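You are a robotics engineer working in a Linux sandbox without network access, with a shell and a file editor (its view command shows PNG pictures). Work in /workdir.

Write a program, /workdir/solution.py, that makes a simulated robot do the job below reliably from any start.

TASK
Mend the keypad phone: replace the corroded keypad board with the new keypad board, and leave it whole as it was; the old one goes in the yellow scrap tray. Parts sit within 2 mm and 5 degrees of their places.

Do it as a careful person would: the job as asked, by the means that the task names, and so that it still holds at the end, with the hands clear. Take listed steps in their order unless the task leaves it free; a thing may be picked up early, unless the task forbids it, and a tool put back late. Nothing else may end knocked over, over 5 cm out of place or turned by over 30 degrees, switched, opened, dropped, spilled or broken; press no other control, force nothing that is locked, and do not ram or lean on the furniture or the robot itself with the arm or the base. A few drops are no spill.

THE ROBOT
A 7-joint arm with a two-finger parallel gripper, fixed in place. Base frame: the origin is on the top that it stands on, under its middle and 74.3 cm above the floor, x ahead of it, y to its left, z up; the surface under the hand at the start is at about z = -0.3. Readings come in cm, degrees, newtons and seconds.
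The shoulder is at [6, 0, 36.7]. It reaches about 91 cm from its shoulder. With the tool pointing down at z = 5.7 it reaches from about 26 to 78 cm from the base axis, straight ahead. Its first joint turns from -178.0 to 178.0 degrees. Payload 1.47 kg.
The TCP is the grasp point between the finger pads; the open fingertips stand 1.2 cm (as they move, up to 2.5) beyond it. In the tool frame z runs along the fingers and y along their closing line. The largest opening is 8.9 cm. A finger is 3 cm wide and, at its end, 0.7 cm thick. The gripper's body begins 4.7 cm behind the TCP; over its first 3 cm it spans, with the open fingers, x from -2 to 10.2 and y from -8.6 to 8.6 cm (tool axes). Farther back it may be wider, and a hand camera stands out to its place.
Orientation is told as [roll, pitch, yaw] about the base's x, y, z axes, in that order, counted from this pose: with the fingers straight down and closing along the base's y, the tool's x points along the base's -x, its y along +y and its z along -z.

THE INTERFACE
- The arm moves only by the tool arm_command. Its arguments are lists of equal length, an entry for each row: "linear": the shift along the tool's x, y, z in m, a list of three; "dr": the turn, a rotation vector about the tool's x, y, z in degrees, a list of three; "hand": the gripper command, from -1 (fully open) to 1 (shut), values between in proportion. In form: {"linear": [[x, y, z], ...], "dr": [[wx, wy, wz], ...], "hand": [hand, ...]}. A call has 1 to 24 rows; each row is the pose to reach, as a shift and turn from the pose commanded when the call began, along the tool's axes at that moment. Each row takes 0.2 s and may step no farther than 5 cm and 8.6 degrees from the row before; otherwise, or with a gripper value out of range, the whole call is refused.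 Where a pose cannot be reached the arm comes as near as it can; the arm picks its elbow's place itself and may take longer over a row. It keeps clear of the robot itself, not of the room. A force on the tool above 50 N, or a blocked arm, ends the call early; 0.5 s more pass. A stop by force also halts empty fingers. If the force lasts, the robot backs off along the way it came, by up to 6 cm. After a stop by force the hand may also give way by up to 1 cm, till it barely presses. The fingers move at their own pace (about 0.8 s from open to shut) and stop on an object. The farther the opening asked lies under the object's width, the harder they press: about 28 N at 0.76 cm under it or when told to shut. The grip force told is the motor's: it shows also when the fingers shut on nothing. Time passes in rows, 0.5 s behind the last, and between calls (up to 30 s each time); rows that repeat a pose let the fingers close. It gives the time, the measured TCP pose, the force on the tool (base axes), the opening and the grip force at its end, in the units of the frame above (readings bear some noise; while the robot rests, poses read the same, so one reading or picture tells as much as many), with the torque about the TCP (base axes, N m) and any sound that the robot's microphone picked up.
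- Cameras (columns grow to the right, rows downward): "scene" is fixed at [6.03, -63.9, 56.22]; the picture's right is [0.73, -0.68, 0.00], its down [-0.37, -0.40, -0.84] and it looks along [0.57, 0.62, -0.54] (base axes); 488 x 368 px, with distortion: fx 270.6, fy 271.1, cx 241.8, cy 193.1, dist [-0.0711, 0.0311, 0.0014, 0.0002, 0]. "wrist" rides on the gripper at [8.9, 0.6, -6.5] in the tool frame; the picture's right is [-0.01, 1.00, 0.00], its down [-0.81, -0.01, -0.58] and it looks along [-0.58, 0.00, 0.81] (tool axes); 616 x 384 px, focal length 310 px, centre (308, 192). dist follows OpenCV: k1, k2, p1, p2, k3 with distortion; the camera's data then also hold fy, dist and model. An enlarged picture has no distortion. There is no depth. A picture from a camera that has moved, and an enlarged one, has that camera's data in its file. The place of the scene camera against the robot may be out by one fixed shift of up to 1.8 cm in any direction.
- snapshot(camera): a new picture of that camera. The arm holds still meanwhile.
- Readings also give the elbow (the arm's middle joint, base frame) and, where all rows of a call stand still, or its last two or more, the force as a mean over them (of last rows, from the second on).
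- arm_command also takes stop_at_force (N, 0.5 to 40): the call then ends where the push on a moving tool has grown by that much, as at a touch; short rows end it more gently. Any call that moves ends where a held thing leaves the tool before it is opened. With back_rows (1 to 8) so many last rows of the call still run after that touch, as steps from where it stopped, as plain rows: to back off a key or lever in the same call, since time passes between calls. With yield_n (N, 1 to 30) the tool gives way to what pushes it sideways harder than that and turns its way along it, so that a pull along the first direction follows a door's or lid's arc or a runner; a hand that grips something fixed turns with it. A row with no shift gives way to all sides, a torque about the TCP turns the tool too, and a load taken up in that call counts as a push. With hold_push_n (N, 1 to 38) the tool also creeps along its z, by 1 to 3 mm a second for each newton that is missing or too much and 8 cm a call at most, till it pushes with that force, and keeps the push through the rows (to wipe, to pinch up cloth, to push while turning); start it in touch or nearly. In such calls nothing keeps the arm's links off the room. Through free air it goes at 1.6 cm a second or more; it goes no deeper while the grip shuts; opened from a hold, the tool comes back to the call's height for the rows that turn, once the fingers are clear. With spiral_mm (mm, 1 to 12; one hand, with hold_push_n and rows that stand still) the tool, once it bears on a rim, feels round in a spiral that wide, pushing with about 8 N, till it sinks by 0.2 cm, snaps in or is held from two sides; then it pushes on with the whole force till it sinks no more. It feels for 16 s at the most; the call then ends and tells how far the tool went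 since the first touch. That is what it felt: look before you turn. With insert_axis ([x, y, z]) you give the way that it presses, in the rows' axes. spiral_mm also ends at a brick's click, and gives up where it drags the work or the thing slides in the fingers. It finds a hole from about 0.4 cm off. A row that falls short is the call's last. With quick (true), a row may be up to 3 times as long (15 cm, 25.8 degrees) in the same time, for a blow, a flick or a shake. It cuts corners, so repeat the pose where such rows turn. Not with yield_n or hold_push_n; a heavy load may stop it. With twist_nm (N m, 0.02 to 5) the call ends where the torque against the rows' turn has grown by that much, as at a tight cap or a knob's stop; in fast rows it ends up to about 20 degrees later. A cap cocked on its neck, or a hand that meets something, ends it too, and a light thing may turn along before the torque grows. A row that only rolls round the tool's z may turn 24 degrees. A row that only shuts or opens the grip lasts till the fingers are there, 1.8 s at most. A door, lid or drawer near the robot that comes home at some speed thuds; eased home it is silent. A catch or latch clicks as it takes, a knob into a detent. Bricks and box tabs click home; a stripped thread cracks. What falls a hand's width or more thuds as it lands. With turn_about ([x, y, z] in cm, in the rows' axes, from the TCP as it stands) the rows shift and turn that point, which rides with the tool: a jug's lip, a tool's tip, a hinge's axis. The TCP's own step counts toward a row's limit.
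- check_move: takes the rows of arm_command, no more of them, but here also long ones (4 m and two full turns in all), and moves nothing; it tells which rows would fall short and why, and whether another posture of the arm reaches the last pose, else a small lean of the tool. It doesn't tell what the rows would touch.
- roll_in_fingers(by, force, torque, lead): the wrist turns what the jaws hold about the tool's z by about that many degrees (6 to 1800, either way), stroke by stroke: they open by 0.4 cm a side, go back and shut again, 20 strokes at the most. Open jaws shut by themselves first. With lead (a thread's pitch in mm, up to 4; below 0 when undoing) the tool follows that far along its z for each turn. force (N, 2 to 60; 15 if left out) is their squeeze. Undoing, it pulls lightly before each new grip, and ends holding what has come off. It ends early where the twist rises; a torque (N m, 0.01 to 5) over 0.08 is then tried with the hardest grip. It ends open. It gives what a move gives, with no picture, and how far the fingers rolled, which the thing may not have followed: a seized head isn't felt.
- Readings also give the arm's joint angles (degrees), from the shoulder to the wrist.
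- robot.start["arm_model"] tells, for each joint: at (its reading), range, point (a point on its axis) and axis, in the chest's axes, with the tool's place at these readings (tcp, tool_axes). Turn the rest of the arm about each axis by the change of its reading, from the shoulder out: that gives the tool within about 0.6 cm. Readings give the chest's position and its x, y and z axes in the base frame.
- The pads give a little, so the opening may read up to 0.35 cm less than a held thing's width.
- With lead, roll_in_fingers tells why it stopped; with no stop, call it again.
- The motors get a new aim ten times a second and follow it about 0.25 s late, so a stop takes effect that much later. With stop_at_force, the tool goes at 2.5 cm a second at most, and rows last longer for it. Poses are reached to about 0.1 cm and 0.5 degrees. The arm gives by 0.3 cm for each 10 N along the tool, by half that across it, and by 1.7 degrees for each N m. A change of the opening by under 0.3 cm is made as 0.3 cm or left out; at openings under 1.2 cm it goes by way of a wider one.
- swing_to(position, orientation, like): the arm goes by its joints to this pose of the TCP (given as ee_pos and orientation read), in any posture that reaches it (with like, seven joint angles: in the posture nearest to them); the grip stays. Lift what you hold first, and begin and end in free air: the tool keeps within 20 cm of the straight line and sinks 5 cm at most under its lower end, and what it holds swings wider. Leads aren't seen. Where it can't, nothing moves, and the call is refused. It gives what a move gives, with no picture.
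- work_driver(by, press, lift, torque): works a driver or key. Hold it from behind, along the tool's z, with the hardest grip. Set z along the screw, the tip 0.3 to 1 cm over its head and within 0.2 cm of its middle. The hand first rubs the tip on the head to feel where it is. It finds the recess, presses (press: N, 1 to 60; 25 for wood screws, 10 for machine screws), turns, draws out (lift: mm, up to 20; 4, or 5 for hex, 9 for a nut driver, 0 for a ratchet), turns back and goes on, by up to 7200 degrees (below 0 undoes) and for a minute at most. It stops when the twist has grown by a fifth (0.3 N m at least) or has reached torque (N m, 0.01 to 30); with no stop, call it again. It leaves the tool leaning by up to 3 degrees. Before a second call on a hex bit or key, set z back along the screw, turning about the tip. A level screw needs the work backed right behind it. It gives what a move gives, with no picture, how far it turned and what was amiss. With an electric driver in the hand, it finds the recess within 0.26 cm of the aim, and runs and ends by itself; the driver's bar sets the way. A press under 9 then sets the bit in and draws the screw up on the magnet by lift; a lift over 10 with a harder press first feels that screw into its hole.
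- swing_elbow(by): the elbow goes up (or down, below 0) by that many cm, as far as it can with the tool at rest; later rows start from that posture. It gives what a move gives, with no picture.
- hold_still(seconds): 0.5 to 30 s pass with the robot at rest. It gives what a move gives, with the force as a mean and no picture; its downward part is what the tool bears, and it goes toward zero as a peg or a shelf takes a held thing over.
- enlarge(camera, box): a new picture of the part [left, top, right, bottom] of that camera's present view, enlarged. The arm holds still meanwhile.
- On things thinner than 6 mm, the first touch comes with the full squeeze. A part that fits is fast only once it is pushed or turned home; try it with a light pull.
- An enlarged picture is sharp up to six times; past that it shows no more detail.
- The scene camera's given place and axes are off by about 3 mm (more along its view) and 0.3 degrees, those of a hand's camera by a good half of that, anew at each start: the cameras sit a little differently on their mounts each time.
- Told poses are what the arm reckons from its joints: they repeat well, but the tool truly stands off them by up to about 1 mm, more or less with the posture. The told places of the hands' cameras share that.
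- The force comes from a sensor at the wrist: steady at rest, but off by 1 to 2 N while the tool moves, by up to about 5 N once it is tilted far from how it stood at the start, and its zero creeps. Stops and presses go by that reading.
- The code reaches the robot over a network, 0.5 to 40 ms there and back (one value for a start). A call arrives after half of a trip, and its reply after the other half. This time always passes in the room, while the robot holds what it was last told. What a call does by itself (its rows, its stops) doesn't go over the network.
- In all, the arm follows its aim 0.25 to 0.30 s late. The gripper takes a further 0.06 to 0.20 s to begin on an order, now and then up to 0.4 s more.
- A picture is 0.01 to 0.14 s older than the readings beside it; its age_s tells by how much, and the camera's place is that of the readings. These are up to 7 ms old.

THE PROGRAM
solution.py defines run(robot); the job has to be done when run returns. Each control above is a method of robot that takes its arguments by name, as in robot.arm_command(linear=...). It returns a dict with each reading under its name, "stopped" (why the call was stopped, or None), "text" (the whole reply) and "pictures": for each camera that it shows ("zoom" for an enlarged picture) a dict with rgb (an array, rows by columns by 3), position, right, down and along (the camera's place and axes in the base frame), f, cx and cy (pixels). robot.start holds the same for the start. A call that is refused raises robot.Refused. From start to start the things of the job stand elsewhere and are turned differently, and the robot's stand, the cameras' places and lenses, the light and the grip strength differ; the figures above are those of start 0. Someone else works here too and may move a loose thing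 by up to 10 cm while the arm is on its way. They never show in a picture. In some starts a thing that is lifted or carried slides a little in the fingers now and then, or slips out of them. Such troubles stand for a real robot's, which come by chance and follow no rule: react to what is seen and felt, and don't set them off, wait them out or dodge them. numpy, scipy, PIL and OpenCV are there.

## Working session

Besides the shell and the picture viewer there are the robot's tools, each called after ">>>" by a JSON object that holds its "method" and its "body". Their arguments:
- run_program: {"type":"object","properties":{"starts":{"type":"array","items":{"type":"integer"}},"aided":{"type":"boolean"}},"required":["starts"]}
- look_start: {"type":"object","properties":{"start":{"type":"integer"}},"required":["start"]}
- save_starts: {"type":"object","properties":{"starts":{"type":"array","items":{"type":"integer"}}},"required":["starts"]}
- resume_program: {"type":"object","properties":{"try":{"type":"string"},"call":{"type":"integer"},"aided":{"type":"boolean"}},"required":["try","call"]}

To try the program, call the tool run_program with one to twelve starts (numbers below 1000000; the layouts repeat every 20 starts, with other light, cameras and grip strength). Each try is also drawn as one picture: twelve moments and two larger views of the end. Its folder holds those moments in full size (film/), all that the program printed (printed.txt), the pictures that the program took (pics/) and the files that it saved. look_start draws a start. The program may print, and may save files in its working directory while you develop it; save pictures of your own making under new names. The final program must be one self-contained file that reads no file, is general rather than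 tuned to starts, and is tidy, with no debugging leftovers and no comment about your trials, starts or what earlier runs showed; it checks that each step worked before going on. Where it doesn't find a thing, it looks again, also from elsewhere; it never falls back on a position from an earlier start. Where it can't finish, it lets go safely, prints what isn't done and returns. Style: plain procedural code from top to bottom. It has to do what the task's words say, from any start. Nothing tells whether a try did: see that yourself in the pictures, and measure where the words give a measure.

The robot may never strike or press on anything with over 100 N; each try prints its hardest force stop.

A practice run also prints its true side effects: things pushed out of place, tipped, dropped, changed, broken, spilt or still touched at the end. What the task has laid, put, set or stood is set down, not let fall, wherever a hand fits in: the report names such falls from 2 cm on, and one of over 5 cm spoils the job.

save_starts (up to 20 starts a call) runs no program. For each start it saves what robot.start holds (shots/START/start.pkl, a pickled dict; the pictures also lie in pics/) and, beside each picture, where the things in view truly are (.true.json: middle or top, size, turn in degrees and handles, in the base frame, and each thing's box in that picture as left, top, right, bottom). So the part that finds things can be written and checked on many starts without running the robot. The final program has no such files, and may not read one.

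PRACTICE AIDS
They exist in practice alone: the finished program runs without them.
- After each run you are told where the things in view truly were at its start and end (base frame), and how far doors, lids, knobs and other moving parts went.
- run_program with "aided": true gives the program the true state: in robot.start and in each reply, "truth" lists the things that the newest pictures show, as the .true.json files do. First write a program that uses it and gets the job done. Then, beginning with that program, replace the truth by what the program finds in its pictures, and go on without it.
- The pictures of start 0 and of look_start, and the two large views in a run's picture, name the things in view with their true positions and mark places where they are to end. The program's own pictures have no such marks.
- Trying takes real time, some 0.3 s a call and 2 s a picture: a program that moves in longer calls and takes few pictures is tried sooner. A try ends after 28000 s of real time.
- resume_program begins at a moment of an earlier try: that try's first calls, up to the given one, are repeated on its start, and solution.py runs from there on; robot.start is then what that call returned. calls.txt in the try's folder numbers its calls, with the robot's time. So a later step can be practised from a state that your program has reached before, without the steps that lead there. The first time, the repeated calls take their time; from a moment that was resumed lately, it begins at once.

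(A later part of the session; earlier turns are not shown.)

```bash
mkdir -p /workdir/dev; cd /workdir; cat > dev/lib0.py <<'EOF'
import pickle
import numpy as np
import cv2
from scipy.spatial.transform import Rotation as Rot

DOWN = np.diag([-1.0, 1.0, -1.0])
S = {}

def rot(yaw, pitch=0.0, roll=0.0):
    return Rot.from_euler('xyz', [roll, pitch, yaw], degrees=True).as_matrix() @ DOWN

def init(robot, hand=None):
    r = robot.start
    S.update(robot=robot, p=np.array(r['ee_pos'], float), R=rot(*r['orientation'][::-1]), last=r, n=0)
    S['hand'] = hand_for(r['finger_gap']) if hand is None else hand

def hand_for(gap):
    return float(np.clip(1 - 2 * gap / 8.9, -1, 1))

def brief(r, tag=''):
    print(tag, 't', r['t'], 'pos', r['ee_pos'], 'ori', r['orientation'], 'F', r['ft_force'], 'T', r['torque'], 'gap', r['finger_gap'], 'grip', r['grasp_force'], 'stop', r['stopped'],
          {k: v for k, v in r.items() if k not in ('t','ee_pos','orientation','ft_force','torque','finger_gap','grasp_force','stopped','text','pictures','joint angles','elbow','chest position','chest axes','truth','arm_model')})

def move(p=None, R=None, hand=None, step=3.0, turn=7.0, hold=0, **kw):
    p = S['p'] if p is None else np.array(p, float)
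    R = S['R'] if R is None else R
    if hand is not None:
        S['hand'] = hand
    while True:
        d = S['R'].T @ (p - S['p'])
        w = Rot.from_matrix(S['R'].T @ R).as_rotvec(degrees=True)
        n = max(1, int(np.ceil(max(np.linalg.norm(d) / step, np.linalg.norm(w) / turn) - 1e-6)))
        fr = [min(1.0, (i + 1) / n) for i in range(min(24, n + hold))]
        r = S['robot'].arm_command(linear=[(d * f / 100).tolist() for f in fr], dr=[(w * f).tolist() for f in fr], hand=[S['hand']] * len(fr), **kw)
        S['last'] = r
        if r['stopped']:
            S['p'] = np.array(r['ee_pos'], float); S['R'] = rot(*r['orientation'][::-1])
            return r
        S['p'] = S['p'] + S['R'] @ d * fr[-1]
        S['R'] = S['R'] @ Rot.from_rotvec(w * fr[-1], degrees=True).as_matrix()
        if fr[-1] >= 1:
            return r

def keep(r, name):
    S['n'] += 1
    pickle.dump(dict(r), open(f"{S['n']:03d}_{name}.pkl", 'wb'))

def snap(name, cam='wrist'):
    r = S['robot'].snapshot(camera=cam); keep(r, name); return r

def zoom(name, box, cam='wrist'):
    r = S['robot'].enlarge(camera=cam, box=[int(v) for v in box]); keep(r, name); return r

def truth(r):
    t = r['truth']
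    if isinstance(t, dict): t = t.get('things', t)
    return {x['name']: x for x in t}
EOF
cat > dev/m.py <<'EOF'

def run(robot):
    init(robot)
    print(robot.start['truth'])
    zoom('leaf', [60,85,200,195], 'scene')
    r = move([46,22,22], rot(84, -35)); brief(r); print(r['text'], r['pictures'].keys())
    snap('leaflet')
    zoom('l1', [100,0,330,150]); zoom('l2', [290,0,520,150]); zoom('l3', [100,110,330,260]); r=zoom('l4', [290,110,520,260])
    print(r['text'], {k:(v if k!='rgb' else v.shape) for k,v in r['pictures']['zoom'].items()})
    r = move([45.3,23.8,12], rot(-6)); brief(r)
    r = snap('phone'); print(r['truth'])
    r = move([50,23.3,12], rot(-6, 35)); brief(r)
    r = snap('phone_top')
    zoom('pz', [208,92,408,292])
    r = move([31,26.3,16], rot(-6, 35)); brief(r)
    r = snap('mat_top')
EOF
cat dev/lib0.py dev/m.py > solution.py
```

```text
(no output)
```

>>> {"method": "run_program", "body": {"starts": [0], "aided": true}}

```text
start 0: the program ran to its end; ended at 10 s after 14 calls; force stops 0; side effects: none; picture: runs/003_start0/film.png
truly, at the start (base frame, cm): new keypad board middle [64.6, 26.2, 1.1], turned -6.0 degrees; rubber keymat middle [48.1, 23.6, 2.5], turned -6.0 degrees; red front shell middle [45.3, 23.8, 2.2], turned -6.0 degrees; yellow scrap tray top [52.1, 10.1, 0.1], turned 15.0 degrees; spare parts mat middle [26.5, 26.6, 0.2], turned -6.0 degrees; keypad phone leaflet middle [47.9, 49.7, 13.8], turned -6.0 degrees
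truly, at the end (base frame, cm): new keypad board middle [64.6, 26.2, 1.1], turned -6.0 degrees; rubber keymat middle [48.1, 23.6, 2.5], turned -6.0 degrees; red front shell middle [45.3, 23.8, 2.2], turned -6.0 degrees; yellow scrap tray top [52.1, 10.1, 0.1], turned 15.0 degrees; spare parts mat middle [26.5, 26.6, 0.2], turned -6.0 degrees; copper heat plate middle [13.4, 33.4, 0.9], turned -6.0 degrees; camera bezel middle [12.6, 27.6, 1.0], turned -6.0 degrees; selfie camera middle [11.8, 22.5, 1.0], turned -6.0 degrees; narrow cover plate middle [8.5, 33.9, 0.9], turned -6.0 degrees; loudspeaker box middle [7.0, 28.1, 1.1], turned -6.0 degrees; link ribbon middle [8.1, 39.2, 1.1], turned -6.0 degrees; keypad phone leaflet middle [47.9, 49.7, 13.8], turned -6.0 degrees; small parts mat middle [7.1, 28.5, 0.3], turned -6.0 degrees; small camera module middle [6.6, 23.0, 1.1], turned -6.0 degrees; earpiece speaker middle [3.2, 18.5, 1.0], turned -6.0 degrees; large camera module middle [1.2, 23.5, 1.1], turned -6.0 degrees
bout the tool's z of": [360.0, 0.0]}
t: 3.2
ee_pos: [42.53, 23.93, 23.65]
orientation: [3.9, -30.0, 69.4]
ft_force: [0.7, 0.9, 0.6]
torque: [-0.15, 0.13, 0.03]
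finger_gap: 8.89
grasp_force: 0.0
joint angles: [112.5, -95.9, -80.8, 142.8, -85.1, 70.1, -175.4]
elbow: [22.0, -24.99, 34.5]
out of reach, approached as far as the arm can: row 12 (row 12: joint 7 at its end (1 is at the shoulder); short by 2.1 cm and 7.0 degrees)
joints allow a turn about the tool's z of: [360.0, 0.0]
chest position: [0.0, -0.0, 36.7]
chest axes: [[1.0, 0.0, 0.0], [0.0, 1.0, 0.0], [0.0, 0.0, 1.0]] dict_keys([])
2.56 times; it has an f, cx and cy of its own {'position': array([38.57, 13.6 , 24.83]), 'right': array([-0.9422,  0.3285,  0.0664]), 'down': array([0.1932, 0.3703, 0.9086]), 'along': array([ 0.2738,  0.8689, -0.4123]), 'f': 793.3, 'cx': 59.7, 'cy': 209.9, 'age_s': 0.017, 'rgb': (384, 616, 3)}
 t 6.7 pos [41.43, 25.18, 13.6] ori [-4.8, 3.2, -19.0] F [0.0, 0.4, 0.2] T [-0.05, -0.01, 0.02] gap 8.89 grip 0.0 stop None {"joints allow a turn about the tool's z of": [280.0, -90.0]}
[{'name': 'new keypad board', 'centre': [64.6, 26.2, 1.1], 'size': [10.4, 4.0, 0.5], 'yaw': -6.0, 'tilt': 0, 'foot_top_z': [0.9, 1.4]}, {'name': 'rubber keymat', 'centre': [48.1, 23.6, 2.5], 'size': [4.6, 3.8, 0.5], 'yaw': -6.0, 'tilt': 0, 'foot_top_z': [2.3, 2.8]}, {'name': 'red front shell', 'centre': [45.3, 23.8, 2.2], 'size': [11.2, 4.7, 0.9], 'yaw': -6.0, 'tilt': 0, 'foot_top_z': [1.8, 2.7]}, {'name': 'yellow scrap tray', 'top': [52.1, 10.1, 0.1], 'size': [12.8, 7.3], 'yaw': 15.0}, {'name': 'spare parts mat', 'centre': [26.5, 26.6, 0.2], 'size': [14.2, 21.9, 1.2], 'yaw': -6.0, 'tilt': 0, 'foot_top_z': [-0.3, 0.8]}, {'name': 'yellow scrap tray', 'centre': [52.1, 10.1, 0.8], 'size': [14.0, 8.5, 2.2], 'yaw': 15.0, 'tilt': 0, 'foot_top_z': [-0.3, 1.9]}, {'name': 'keypad phone leaflet', 'centre': [47.9, 49.7, 13.8], 'size': [44.7, 20.5, 28.2], 'yaw': -6.0, 'tilt': 0, 'foot_top_z':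 [-0.3, 27.9]}, {'name': 'circuit board mat', 'centre': [65.0, 29.5, 0.3], 'size': [12.8, 13.2, 1.2], 'yaw': -6.0, 'tilt': 0, 'foot_top_z': [-0.3, 0.9]}]
 t 8.4 pos [45.89, 23.7, 13.33] ori [-6.1, 38.2, -22.2] F [-0.1, 1.1, 1.1] T [-0.13, -0.12, 0.05] gap 8.89 grip 0.0 stop None {"joints allow a turn about the tool's z of": [310.0, -80.0]}
 t 10.3 pos [28.35, 31.1, 18.39] ori [-6.0, 38.1, -22.1] F [-0.1, 0.9, 0.8] T [-0.09, -0.07, 0.02] gap 8.89 grip 0.0 stop None {"joints allow a turn about the tool's z of": [300.0, -110.0]}
```

```bash
cd /workdir; ls -R runs/003_start0 | head -70; cat runs/003_start0/calls.txt | cut -c1-200
```

```text
runs/003_start0:
001_leaf.pkl
002_leaflet.pkl
003_l1.pkl
004_l2.pkl
005_l3.pkl
006_l4.pkl
007_phone.pkl
008_phone_top.pkl
009_pz.pkl
010_mat_top.pkl
calls.txt
film
film.png
pics
printed.txt
solution.py

runs/003_start0/film:
00_0s.png
01_0s.png
02_0s.png
03_7s.png
04_7s.png
05_7s.png
06_7s.png
07_7s.png
08_7s.png
09_10s.png
10_10s.png
11_10s.png

runs/003_start0/pics:
000_scene.json
000_scene.png
000_wrist.json
000_wrist.png
001_zoom.json
001_zoom.png
003_wrist.json
003_wrist.png
004_zoom.json
004_zoom.png
005_zoom.json
005_zoom.png
006_zoom.json
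006_zoom.png
007_zoom.json
007_zoom.png
010_wrist.json
010_wrist.png
012_wrist.json
012_wrist.png
013_zoom.json
013_zoom.png
015_wrist.json
015_wrist.png
1 0.0 s enlarge
2 3.2 s arm_command
3 3.2 s snapshot
4 3.2 s enlarge
5 3.3 s enlarge
6 3.3 s enlarge
7 3.3 s enlarge
8 6.7 s arm_command
9 6.7 s snapshot
10 8.4 s arm_command
11 8.4 s snapshot
12 8.4 s enlarge
13 10.3 s arm_command
14 10.4 s snapshot
```

View /workdir/runs/003_start0/film.png

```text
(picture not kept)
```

```bash
cd /workdir; cat > dev/mont.py <<'EOF'
import sys,cv2,numpy as np
out,cols=sys.argv[1],int(sys.argv[2]); sc=float(sys.argv[3]); fs=sys.argv[4:]
ims=[cv2.resize(cv2.imread(f),None,fx=sc,fy=sc,interpolation=cv2.INTER_CUBIC if sc>1 else cv2.INTER_AREA) for f in fs]
h=max(i.shape[0] for i in ims); w=max(i.shape[1] for i in ims)
rows=(len(ims)+cols-1)//cols
M=np.zeros((rows*h,cols*w,3),np.uint8)
for k,(i,f) in enumerate(zip(ims,fs)):
    i=i.copy(); cv2.putText(i,f.split('/')[-1][:-4],(3,14),0,0.5,(255,0,255),1)
    M[k//cols*h:k//cols*h+i.shape[0],k%cols*w:k%cols*w+i.shape[1]]=i
cv2.imwrite(out,M)
EOF
P=runs/003_start0/pics; python3 dev/mont.py pics/m.png 2 1.4 $P/001_zoom.png $P/003_wrist.png $P/004_zoom.png $P/005_zoom.png $P/012_wrist.png $P/013_zoom.png
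```

```text
(no output)
```

View /workdir/pics/m.png

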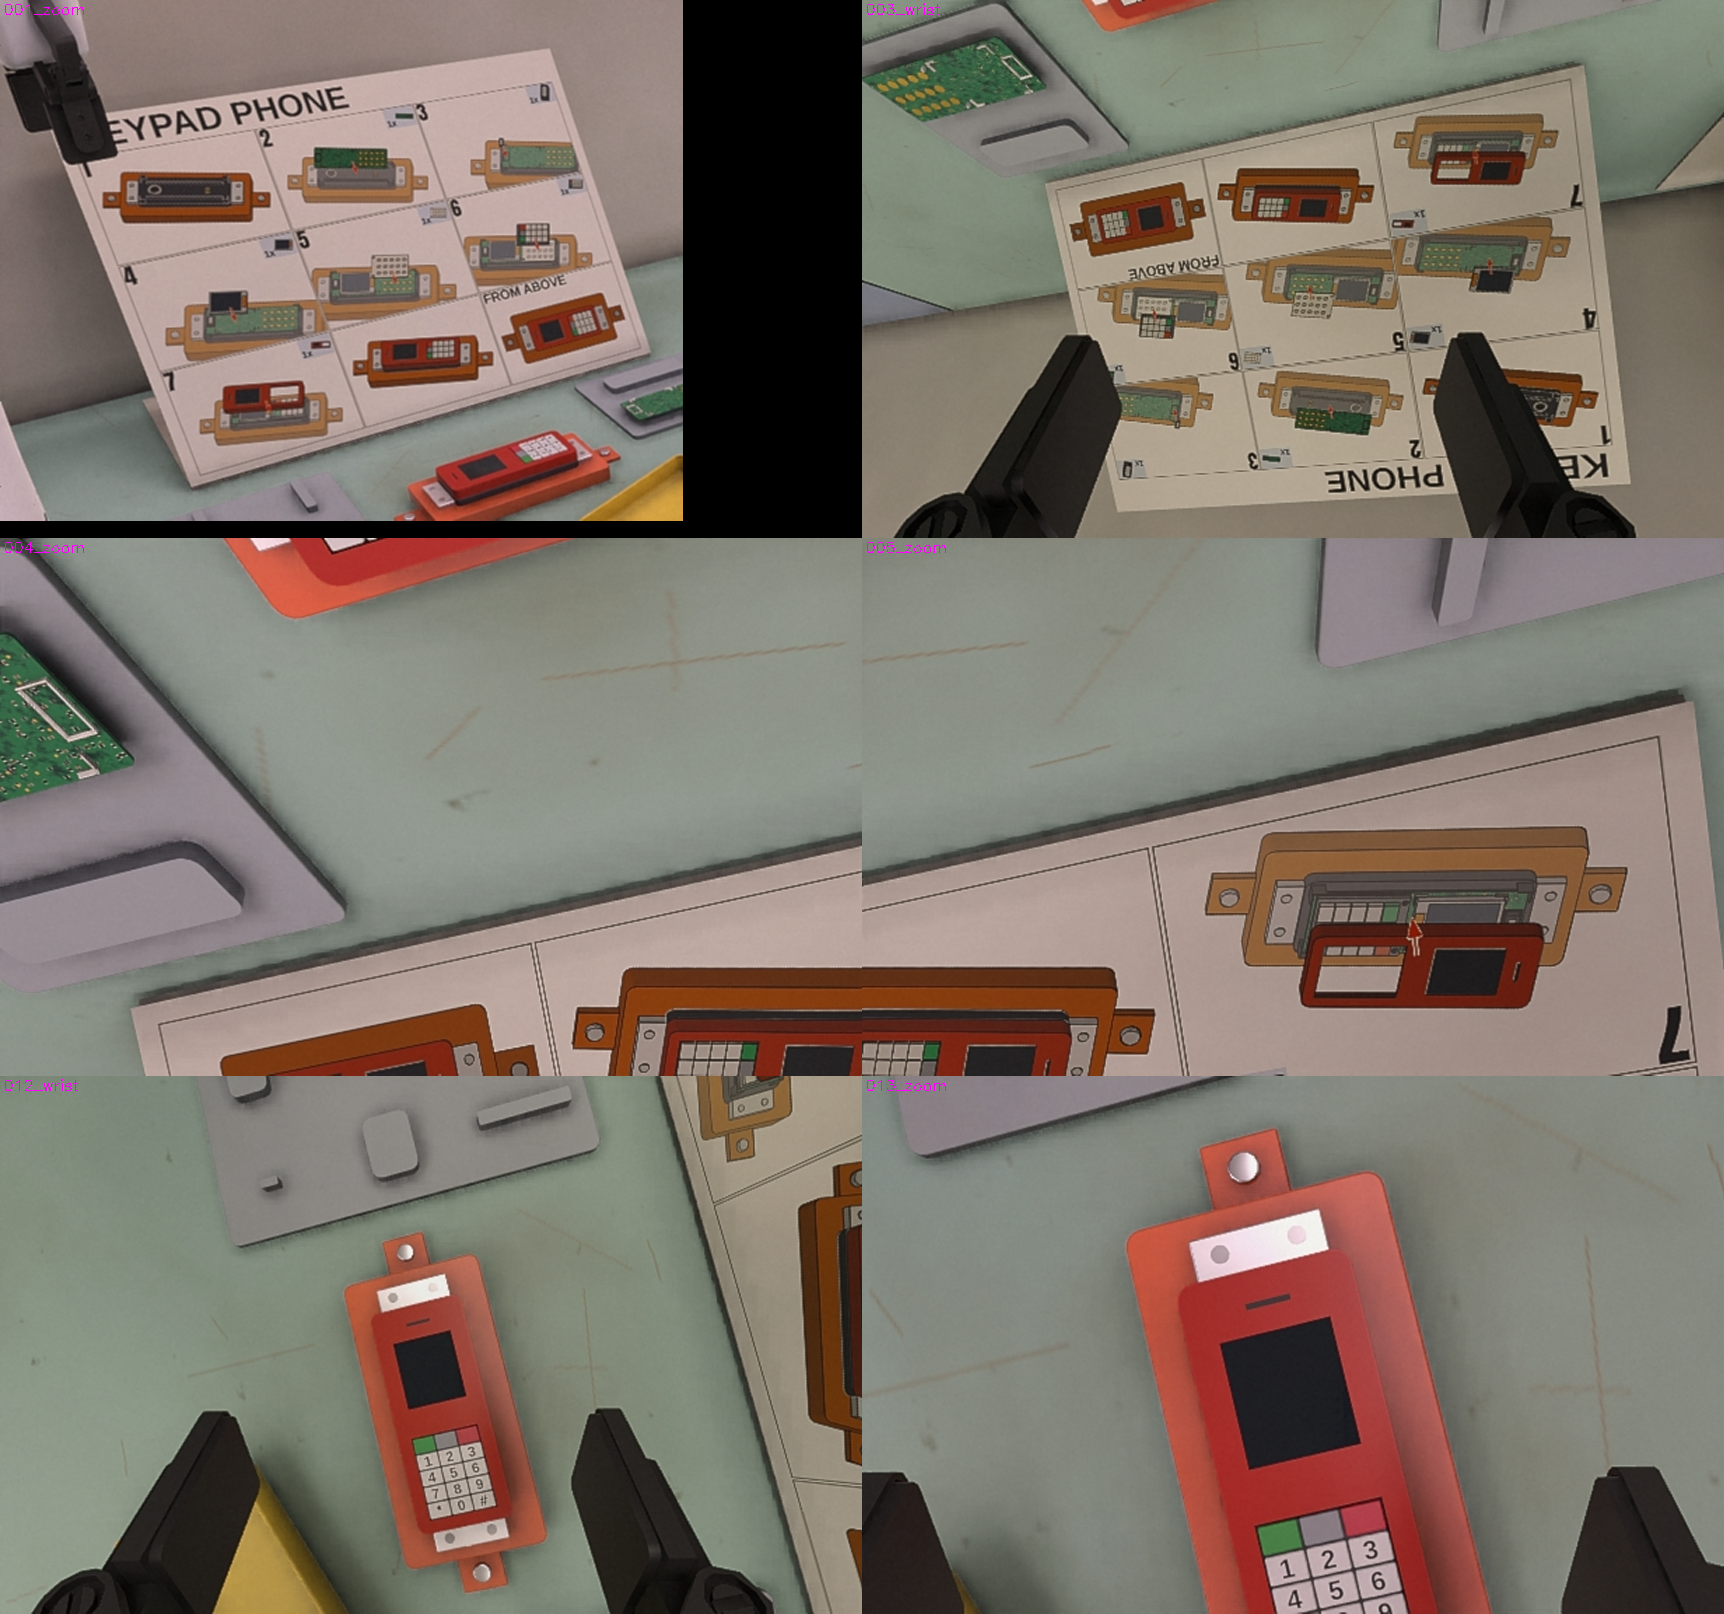

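```bash
cd /workdir; cat >> dev/lib0.py <<'EOF'

def project(pic, P):
    d = np.atleast_2d(P) - pic['position']
    z = d @ pic['along']
    return np.stack([pic['cx'] + pic['f'] * (d @ pic['right']) / z, pic['cy'] + pic['f'] * (d @ pic['down']) / z], 1)

def swing(p, yaw, pitch=0):
    az = np.degrees(np.arctan2(p[1], p[0] - 6))
    j7 = (az - yaw) % 360 - 180
    r = S['robot'].swing_to(position=list(map(float, p)), orientation=[0, pitch, (yaw + 180) % 360 - 180], like=[az, 0, 0, 110, 0, 60, j7])
    S.update(p=np.array(p, float), R=rot(yaw, pitch), last=r)
    return r

def touch(z, f=3, step=0.2):
    return move([S['p'][0], S['p'][1], z], step=step, stop_at_force=f)
EOF
cat > dev/m.py <<'EOF'

def run(robot):
    init(robot)
    r = swing([52,11,24], -41, -30); brief(r); print(r['text'])
    r = snap('leaflet')
    for j in range(3):
        for i in range(3):
            zoom('l', [110+i*130,60+j*85,110+i*130+150,60+j*85+94])
    r = swing([35,32,20], -132); brief(r); print(r['text'])
    move([35,32,4])
    for g in [8.9,7,6,5,4,3,2,1,0]:
        move([35,32,3], hand=hand_for(g), hold=5)
        r = touch(0, step=0.15); brief(r, f'gap {g}')
        r = robot.hold_still(seconds=0.5); brief(r, '   hold')
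    print(r['text'])
    move([35,32,10], hand=-1)
EOF
cat dev/lib0.py dev/m.py > solution.py
```

```text
(no output)
```

>>> {"method": "run_program", "body": {"starts": [7], "aided": true}}

```text
start 7: the program ran to its end; ended at 55 s after 41 calls; force stops 0; side effects: none; picture: runs/004_start7/film.png
truly, at the start (base frame, cm): new keypad board middle [39.9, -6.3, 1.0], turned -127.0 degrees; rubber keymat middle [49.1, 9.8, 2.6], turned -132.0 degrees; red front shell middle [51.0, 11.9, 2.3], turned -132.0 degrees; yellow scrap tray top [34.5, 15.0, 0.0], turned 180.0 degrees; yellow scrap tray middle [34.5, 15.0, 0.8], turned 180.0 degrees; circuit board mat middle [42.9, -8.5, 0.2], turned -127.0 degrees; spare parts mat middle [64.4, 25.5, 0.2], turned -132.0 degrees; keypad phone leaflet middle [72.0, -6.0, 13.6], turned -131.0 degrees
truly, at the end (base frame, cm): new keypad board middle [39.9, -6.3, 1.0], turned -127.0 degrees; rubber keymat middle [49.1, 9.8, 2.6], turned -132.0 degrees; red front shell middle [51.0, 11.9, 2.3], turned -132.0 degrees; yellow scrap tray middle [34.5, 15.0, 0.8], turned 180.0 degrees; spare parts mat middle [64.4, 25.5, 0.2], turned -132.0 degrees; camera bezel middle [73.7, 36.6, 0.9], turned -132.0 degrees; circuit board mat middle [42.9, -8.5, 0.2], turned -127.0 degrees; loudspeaker box middle [77.1, 40.4, 1.0], turned -132.0 degrees; copper heat plate middle [78.3, 32.2, 0.9], turned -132.0 degrees; small parts mat middle [77.3, 40.0, 0.2], turned -132.0 degrees
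01, 31.98, 2.09] ori [0.0, -0.1, -132.0] F [0.0, -0.3, 0.3] T [0.05, -0.01, 0.0] gap 3.0 grip 0.1 stop None {'mean force': [-0.05, -0.21, 0.18]}
gap 2 t 43.0 pos [34.98, 32.04, 2.12] ori [0.0, -0.1, -132.0] F [-0.1, -0.5, 0.4] T [0.05, 0.0, -0.01] gap 2.01 grip 0.1 stop stopped in row 8: the force on the tool changed by as much as was asked; the commanded pose now lies on the row's line, as far along as the tool got {"joints allow a turn about the tool's z of": [220.0, -220.0], 'stopped in row 8': "the force on the tool changed by as much as was asked; the commanded pose now lies on the row's line, as far along as the tool got"}
   hold t 44.0 pos [34.98, 32.03, 2.12] ori [0.0, -0.1, -132.0] F [0.0, 0.0, 0.0] T [0.02, -0.01, 0.0] gap 2.01 grip 0.1 stop None {'mean force': [-0.01, -0.18, 0.14]}
gap 1 t 48.0 pos [35.05, 31.99, 2.1] ori [0.0, -0.1, -132.0] F [-0.2, -0.2, 0.0] T [0.04, -0.04, 0.0] gap 0.99 grip 0.0 stop stopped in row 8: the force on the tool changed by as much as was asked; the commanded pose now lies on the row's line, as far along as the tool got {"joints allow a turn about the tool's z of": [220.0, -220.0], 'stopped in row 8': "the force on the tool changed by as much as was asked; the commanded pose now lies on the row's line, as far along as the tool got"}
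   hold t 49.0 pos [35.05, 31.99, 2.1] ori [0.0, -0.1, -132.0] F [-0.2, -0.1, 0.1] T [0.02, -0.05, 0.0] gap 0.99 grip 0.1 stop None {'mean force': [-0.13, -0.13, 0.22]}
gap 0 t 52.9 pos [34.95, 31.98, 2.03] ori [0.0, -0.1, -132.0] F [0.0, -0.4, 0.0] T [0.07, 0.0, 0.0] gap 0.0 grip 22.2 stop stopped in row 8: the force on the tool changed by as much as was asked; the commanded pose now lies on the row's line, as far along as the tool got {"joints allow a turn about the tool's z of": [220.0, -220.0], 'stopped in row 8': "the force on the tool changed by as much as was asked; the commanded pose now lies on the row's line, as far along as the tool got"}
   hold t 53.9 pos [34.95, 31.98, 2.03] ori [0.0, -0.1, -132.0] F [0.0, -0.4, -0.1] T [0.05, -0.01, 0.0] gap 0.0 grip 23.0 stop None {'mean force': [0.06, -0.39, -0.02]}
t: 53.9
ee_pos: [34.95, 31.98, 2.03]
orientation: [0.0, -0.1, -132.0]
ft_force: [0.0, -0.4, -0.1]
mean force: [0.06, -0.39, -0.02]
torque: [0.05, -0.01, 0.0]
finger_gap: 0.0
grasp_force: 23.0
joint angles: [47.3, 33.1, 0.4, 134.1, -1.0, 12.9, 0.6]
elbow: [19.79, 15.0, 58.41]
chest position: [-0.0, 0.01, 36.72]
chest axes: [[1.0, 0.0, 0.0], [0.0, 1.0, 0.0], [0.0, 0.0, 1.0]]
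```

```bash
cd /workdir; cut -c1-140 runs/004_start7/printed.txt; P=runs/004_start7/pics; ls $P | grep png | tr '\n' ' '; python3 dev/mont.py pics/m.png 3 1 $P/0*_zoom.png $P/002_wrist.png; python3 -c "
import cv2; cv2.imwrite('pics/m.png',cv2.imread('pics/m.png')[::-1,::-1])"
```

```text
 t 1.9 pos [51.97, 11.04, 23.98] ori [-0.2, -30.1, -41.1] F [0.0, -0.2, 0.4] T [0.04, 0.02, 0.0] gap 8.88 grip 0.0 stop None {}
t: 1.9
ee_pos: [51.97, 11.04, 23.98]
orientation: [-0.2, -30.1, -41.1]
ft_force: [0.0, -0.2, 0.4]
torque: [0.04, 0.02, 0.0]
finger_gap: 8.88
grasp_force: 0.0
joint angles: [61.8, 2.0, -40.4, 135.8, -45.2, 37.0, -81.7]
elbow: [11.41, 2.8, 65.82]
chest position: [-0.0, 0.01, 36.72]
chest axes: [[1.0, 0.0, 0.0], [0.0, 1.0, 0.0], [0.0, 0.0, 1.0]]
 t 4.4 pos [35.0, 32.03, 19.99] ori [0.0, 0.0, -132.1] F [-0.2, -0.1, 0.0] T [0.02, -0.03, 0.0] gap 8.88 grip 0.1 stop None {}
t: 4.4
ee_pos: [35.0, 32.03, 19.99]
orientation: [0.0, 0.0, -132.1]
ft_force: [-0.2, -0.1, 0.0]
torque: [0.02, -0.03, 0.0]
finger_gap: 8.88
grasp_force: 0.1
joint angles: [48.8, 4.1, -0.9, 135.1, 0.1, 40.7, -0.1]
elbow: [10.92, 5.5, 65.6]
chest position: [-0.0, 0.01, 36.72]
chest axes: [[1.0, 0.0, 0.0], [0.0, 1.0, 0.0], [0.0, 0.0, 1.0]]
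gap 8.9 t 11.8 pos [35.01, 32.0, 0.81] ori [0.0, 0.0, -132.0] F [-0.3, -0.2, 0.6] T [-0.01, 0.01, -0.01] gap 8.88 grip 0.0 stop stopped in r
   hold t 12.8 pos [35.01, 32.0, 0.81] ori [0.0, 0.0, -132.0] F [-0.1, 0.1, 0.4] T [-0.01, -0.01, 0.01] gap 8.88 grip 0.1 stop None {'mean f
gap 7 t 17.5 pos [35.01, 32.03, 1.47] ori [0.0, -0.1, -132.0] F [-0.3, -0.6, 0.6] T [0.07, -0.01, 0.0] gap 7.0 grip 0.0 stop stopped in row 
   hold t 18.5 pos [35.02, 32.03, 1.47] ori [0.0, -0.1, -132.0] F [0.0, -0.4, 0.4] T [0.05, 0.0, 0.0] gap 7.0 grip 0.3 stop None {'mean forc
gap 6 t 22.9 pos [34.99, 31.96, 1.69] ori [0.0, -0.1, -132.0] F [0.1, -0.2, 0.2] T [0.03, 0.01, 0.0] gap 6.01 grip 0.1 stop stopped in row 1
   hold t 23.9 pos [34.98, 31.96, 1.69] ori [0.0, -0.1, -132.0] F [0.1, -0.2, 0.3] T [0.04, 0.0, 0.0] gap 6.01 grip 0.0 stop None {'mean for
gap 5 t 28.1 pos [35.03, 32.04, 1.88] ori [0.0, -0.1, -132.0] F [-0.2, -0.3, 0.1] T [0.04, -0.04, 0.0] gap 5.02 grip 0.1 stop stopped in row
   hold t 29.1 pos [35.03, 32.04, 1.88] ori [0.0, -0.1, -132.0] F [-0.1, -0.2, 0.0] T [0.03, -0.03, -0.01] gap 5.02 grip 0.1 stop None {'mea
gap 4 t 33.1 pos [34.96, 32.0, 2.02] ori [0.0, -0.1, -132.0] F [-0.1, -0.3, 0.1] T [0.04, -0.02, 0.0] gap 3.99 grip 0.1 stop stopped in row 
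   hold t 34.1 pos [34.95, 31.99, 2.02] ori [0.0, -0.1, -132.0] F [-0.2, -0.2, -0.1] T [0.03, -0.04, 0.0] gap 3.99 grip 0.0 stop None {'mean
gap 3 t 38.1 pos [35.01, 31.98, 2.09] ori [0.0, -0.1, -132.0] F [0.0, -0.3, 0.3] T [0.07, -0.02, 0.0] gap 3.0 grip 0.1 stop stopped in row 8
   hold t 39.1 pos [35.01, 31.98, 2.09] ori [0.0, -0.1, -132.0] F [0.0, -0.3, 0.3] T [0.05, -0.01, 0.0] gap 3.0 grip 0.1 stop None {'mean fo
gap 2 t 43.0 pos [34.98, 32.04, 2.12] ori [0.0, -0.1, -132.0] F [-0.1, -0.5, 0.4] T [0.05, 0.0, -0.01] gap 2.01 grip 0.1 stop stopped in row
   hold t 44.0 pos [34.98, 32.03, 2.12] ori [0.0, -0.1, -132.0] F [0.0, 0.0, 0.0] T [0.02, -0.01, 0.0] gap 2.01 grip 0.1 stop None {'mean fo
gap 1 t 48.0 pos [35.05, 31.99, 2.1] ori [0.0, -0.1, -132.0] F [-0.2, -0.2, 0.0] T [0.04, -0.04, 0.0] gap 0.99 grip 0.0 stop stopped in row 
   hold t 49.0 pos [35.05, 31.99, 2.1] ori [0.0, -0.1, -132.0] F [-0.2, -0.1, 0.1] T [0.02, -0.05, 0.0] gap 0.99 grip 0.1 stop None {'mean f
gap 0 t 52.9 pos [34.95, 31.98, 2.03] ori [0.0, -0.1, -132.0] F [0.0, -0.4, 0.0] T [0.07, 0.0, 0.0] gap 0.0 grip 22.2 stop stopped in row 8:
   hold t 53.9 pos [34.95, 31.98, 2.03] ori [0.0, -0.1, -132.0] F [0.0, -0.4, -0.1] T [0.05, -0.01, 0.0] gap 0.0 grip 23.0 stop None {'mean 
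t: 53.9
ee_pos: [34.95, 31.98, 2.03]
orientation: [0.0, -0.1, -132.0]
ft_force: [0.0, -0.4, -0.1]
mean force: [0.06, -0.39, -0.02]
torque: [0.05, -0.01, 0.0]
finger_gap: 0.0
grasp_force: 23.0
joint angles: [47.3, 33.1, 0.4, 134.1, -1.0, 12.9, 0.6]
elbow: [19.79, 15.0, 58.41]
chest position: [-0.0, 0.01, 36.72]
chest axes: [[1.0, 0.0, 0.0], [0.0, 1.0, 0.0], [0.0, 0.0, 1.0]]
000_scene.png 000_wrist.png 002_wrist.png 003_zoom.png 004_zoom.png 005_zoom.png 006_zoom.png 007_zoom.png 008_zoom.png 009_zoom.png 010_zoom.png 011_zoom.png 
```

View /workdir/pics/m.png

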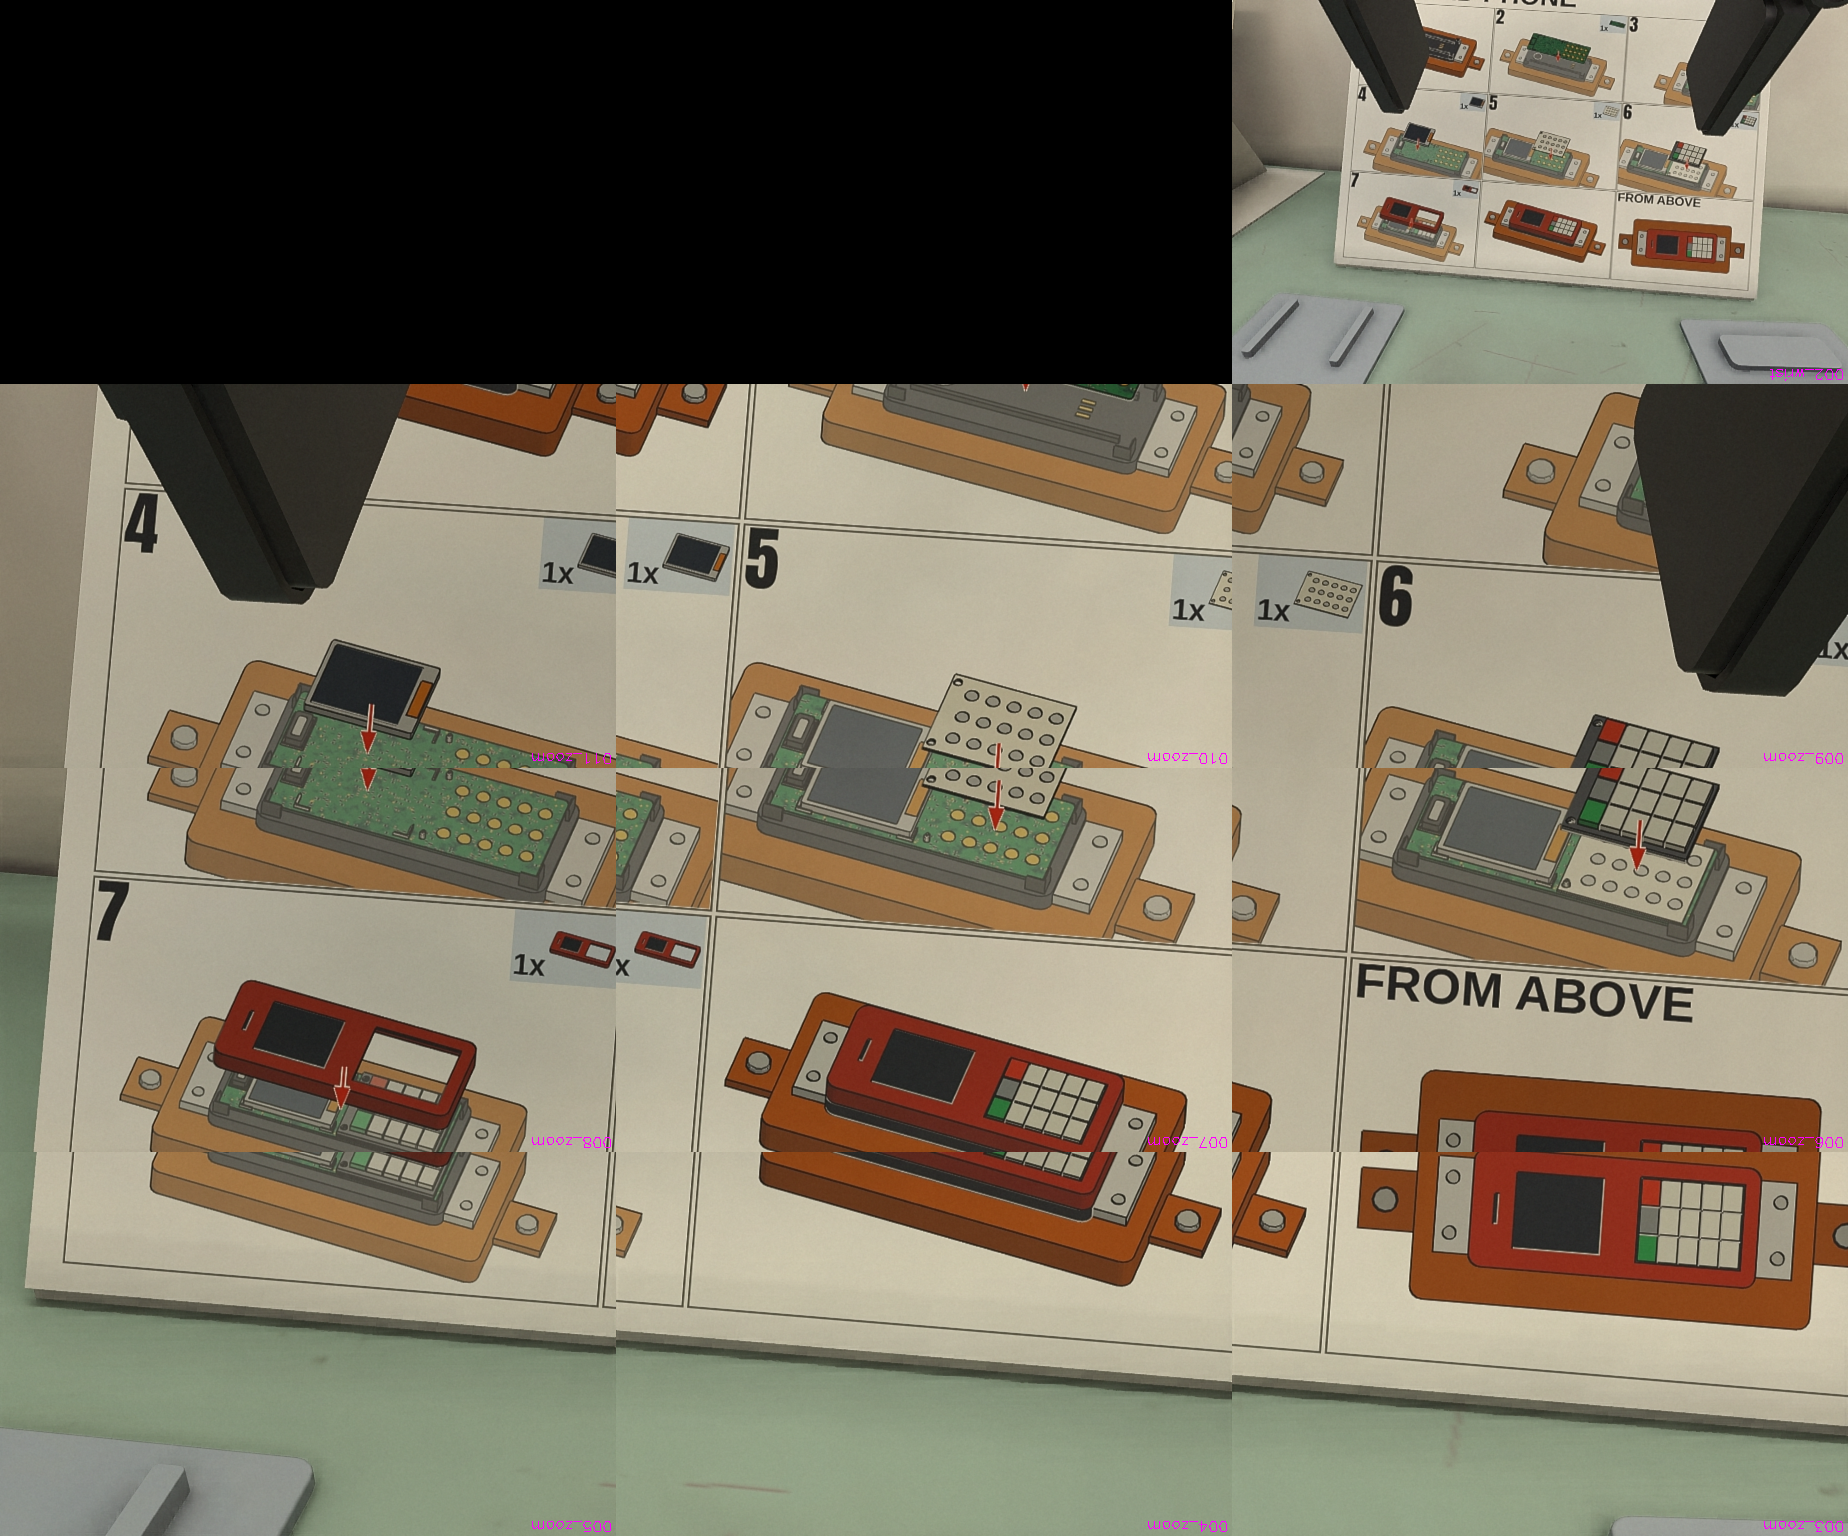

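```bash
cd /workdir; cat > dev/u.py <<'EOF'
import pickle, json, glob, numpy as np, cv2
def load(f):
    return pickle.load(open(f,'rb'))
def pic_of(r):
    p=r['pictures']; return p.get('zoom') or p.get('wrist') or p.get('scene')
def project(pic, P):
    d = np.asarray(P) - pic['position']
    z = d @ pic['along']
    return np.stack([pic['cx'] + pic['f'] * (d @ pic['right']) / z, pic['cy'] + pic['f'] * (d @ pic['down']) / z], -1)
def rect(pic, c, yaw, z, hx, hy, res):
    xs=np.arange(-hx,hx+1e-9,res); ys=np.arange(hy,-hy-1e-9,-res)
    X,Y=np.meshgrid(xs,ys); a=np.radians(yaw)
    P=np.stack([c[0]+X*np.cos(a)-Y*np.sin(a), c[1]+X*np.sin(a)+Y*np.cos(a), X*0+z],-1)
    uv=project(pic,P).astype(np.float32)
    return cv2.remap(np.array(pic['rgb'])[:,:,::-1].copy(),uv[...,0],uv[...,1],cv2.INTER_CUBIC)
def start_truth(s):
    T={}
    for c in ('scene','wrist'):
        for t in json.load(open(f'/workdir/shots/{s}/pics/000_{c}.true.json'))['things']: T[t['name']]=t
    return T
EOF
python3 -c "
import sys; sys.path.insert(0,'dev')
from u import *
ims=[]
for s in [0,3,6,7,8,9,10,11,12,14,18,19]:
    T=start_truth(s); m=T['spare parts mat']; p=load(f'shots/{s}/start.pkl')['pictures']['wrist']
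    im=rect(p,m['centre'],m['yaw'],m['foot_top_z'][1],7.5,13,0.05)
    cv2.putText(im,'%d %.1f'%(s,T['red front shell']['size'][0]),(5,15),0,.5,(0,0,255),1); ims.append(im)
cv2.imwrite('pics/m.png',np.vstack([np.hstack(ims[:6]),np.hstack(ims[6:])]))
"
```

```text
(no output)
```

View /workdir/pics/m.png

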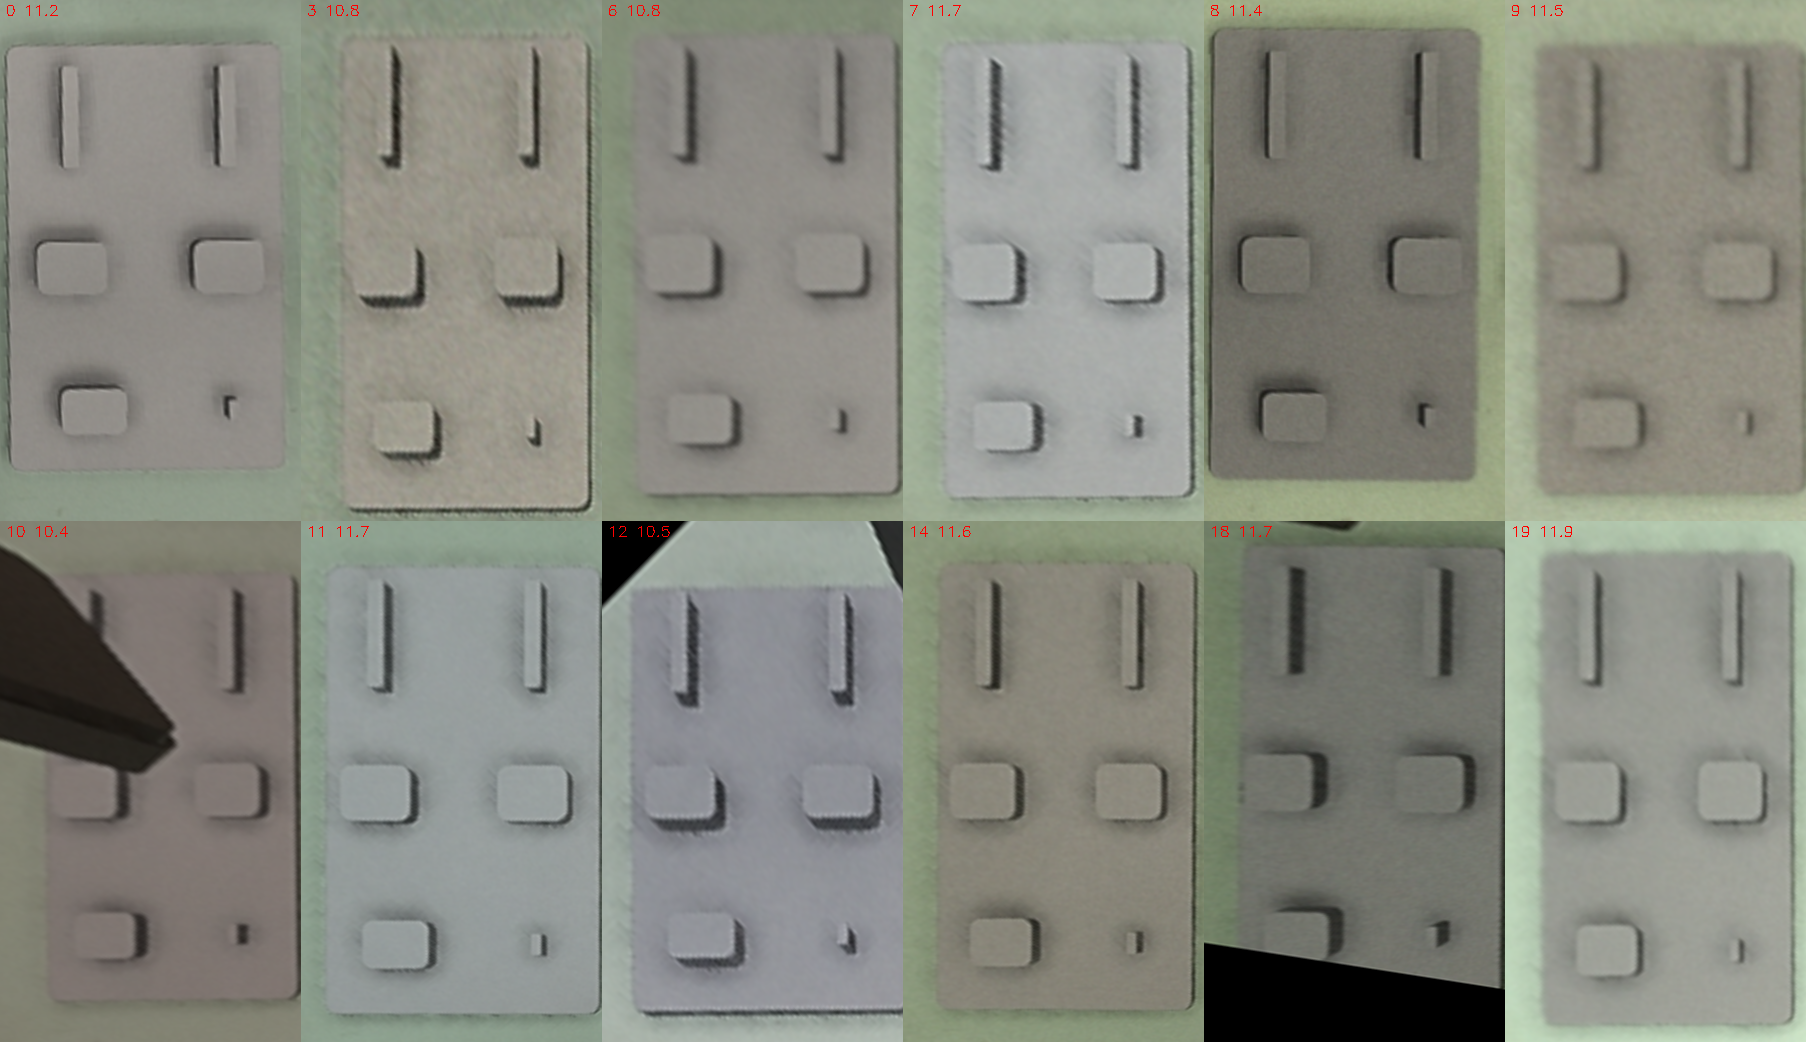

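```bash
cd /workdir; python3 - <<'EOF'
s=open('dev/lib0.py').read()
a=s.index('def brief'); b=s.index('def move')
s=s[:a]+'''def brief(r, tag=''):
    extra = [l for l in r['text'].split('\\n') if l.split(':')[0] not in ('t','ee_pos','orientation','ft_force','torque','finger_gap','grasp_force','joint angles','elbow','chest position','chest axes',"joints allow a turn about the tool's z of")]
    print(tag, 't', r['t'], r['ee_pos'], r['orientation'], 'F', r['ft_force'], 'T', r['torque'], 'gap', r['finger_gap'], 'grip', r['grasp_force'], [e[:70] for e in extra])

'''+s[b:]
s+='''
def ext(g):
    return 2.52 - 5.3 + np.sqrt(5.3**2 - ((g - 1.9) / 2)**2)

def at(c, yaw, x, y, z):
    a = np.radians(yaw)
    return np.array([c[0] + x*np.cos(a) - y*np.sin(a), c[1] + x*np.sin(a) + y*np.cos(a), z])

def cam_now():
    st = S['robot'].start if 'cam0' not in S else S['cam0']
    p0 = st['pictures']['wrist']; R0 = rot(*st['orientation'][::-1]); r = S['last']; R = rot(*r['orientation'][::-1]) @ R0.T
    return dict(position=np.array(r['ee_pos']) + R @ (p0['position'] - st['ee_pos']), right=R @ p0['right'], down=R @ p0['down'], along=R @ p0['along'], f=p0['f'], cx=p0['cx'], cy=p0['cy'])

def zoom_at(name, P, k):
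    u, v = project(cam_now(), P)[0]
    w, h = 308 / k, 192 / k
    u = np.clip(u, w, 616 - w); v = np.clip(v, h, 384 - h)
    return zoom(name, [u - w, v - h, u + w, v + h])

def cam_to(P, dist, yaw, pitch, up=0.15):
    R = rot(yaw, pitch)
    ax = R @ (np.array([-0.58, 0, 0.815]) - up * np.array([-0.815, 0, -0.58]))
    return move(np.array(P) - ax * dist - R @ np.array([8.9, 0.6, -6.5]), R)

def show_truth(r, words=('keyp','keym','shell','dome','disp','ear','screen','phone','LCD','lcd')):
    for t in r['truth']:
        if any(w in t['name'] for w in words) and 'leaflet' not in t['name']: print('    ', *t.values())
'''
open('dev/lib0.py','w').write(s)
EOF
cat > dev/m.py <<'EOF'

def run(robot):
    init(robot)
    T = truth(robot.start); c = T['red front shell']['centre']; yaw = T['red front shell']['yaw']
    m = T['spare parts mat']['centre']
    swing(at(c,yaw,0,0,20), yaw)
    cam_to(c, 20, yaw, 30); zoom_at('shell_top', c, 1.6)
    cam_to(c, 18, yaw, 0); zoom_at('shell_obl', c, 1.6)
    cam_to(c, 18, yaw+90, -20); zoom_at('shell_side', c, 2.2)
    move(at(c,yaw,0,0,10), rot(yaw), hand=hand_for(6))
    r = move(at(c,yaw,0,0,1.95+ext(4.9)), step=1); brief(r,'down')
    zoom_at('pre', c, 1.5)
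    r = move(hand=1, hold=4); brief(r,'grip')
    zoom_at('grip', c, 1.5)
    z = S['p'][2]
    for dz in (0.15,0.3,0.45,0.6,0.8,1.0,1.3,2):
        r = move(at(c,yaw,0,0,z+dz), step=0.1); brief(r,'pull')
    r = move(at(c,yaw,0,0,z+4)); r = snap('lift'); show_truth(r)
    move(at(m,yaw,0,7.3,z+4))
    move(at(m,yaw,0,7.3,z)); snap('overbar')
    r = touch(z-2); brief(r,'set')
    r = move(hand=hand_for(6), hold=3); brief(r,'open')
    move(at(m,yaw,0,7.3,z+5)); r = snap('parked'); show_truth(r)
    move(at(c,yaw,0,0,10))
    for x in (-3,3):
        P = at(c,yaw,x,0,2.2)
        cam_to(P, 15, yaw+90, 27); r = zoom_at('in_top', P, 3.3)
    print(r['truth'])
    for x in (-3,3):
        P = at(c,yaw,x,0,2.2)
        cam_to(P, 15, yaw+90, -30); r = zoom_at('in_side', P, 3.6)
    move(at(c,yaw,0,0,10), rot(yaw))
EOF
cat dev/lib0.py dev/m.py > solution.py
```

```text
(no output)
```

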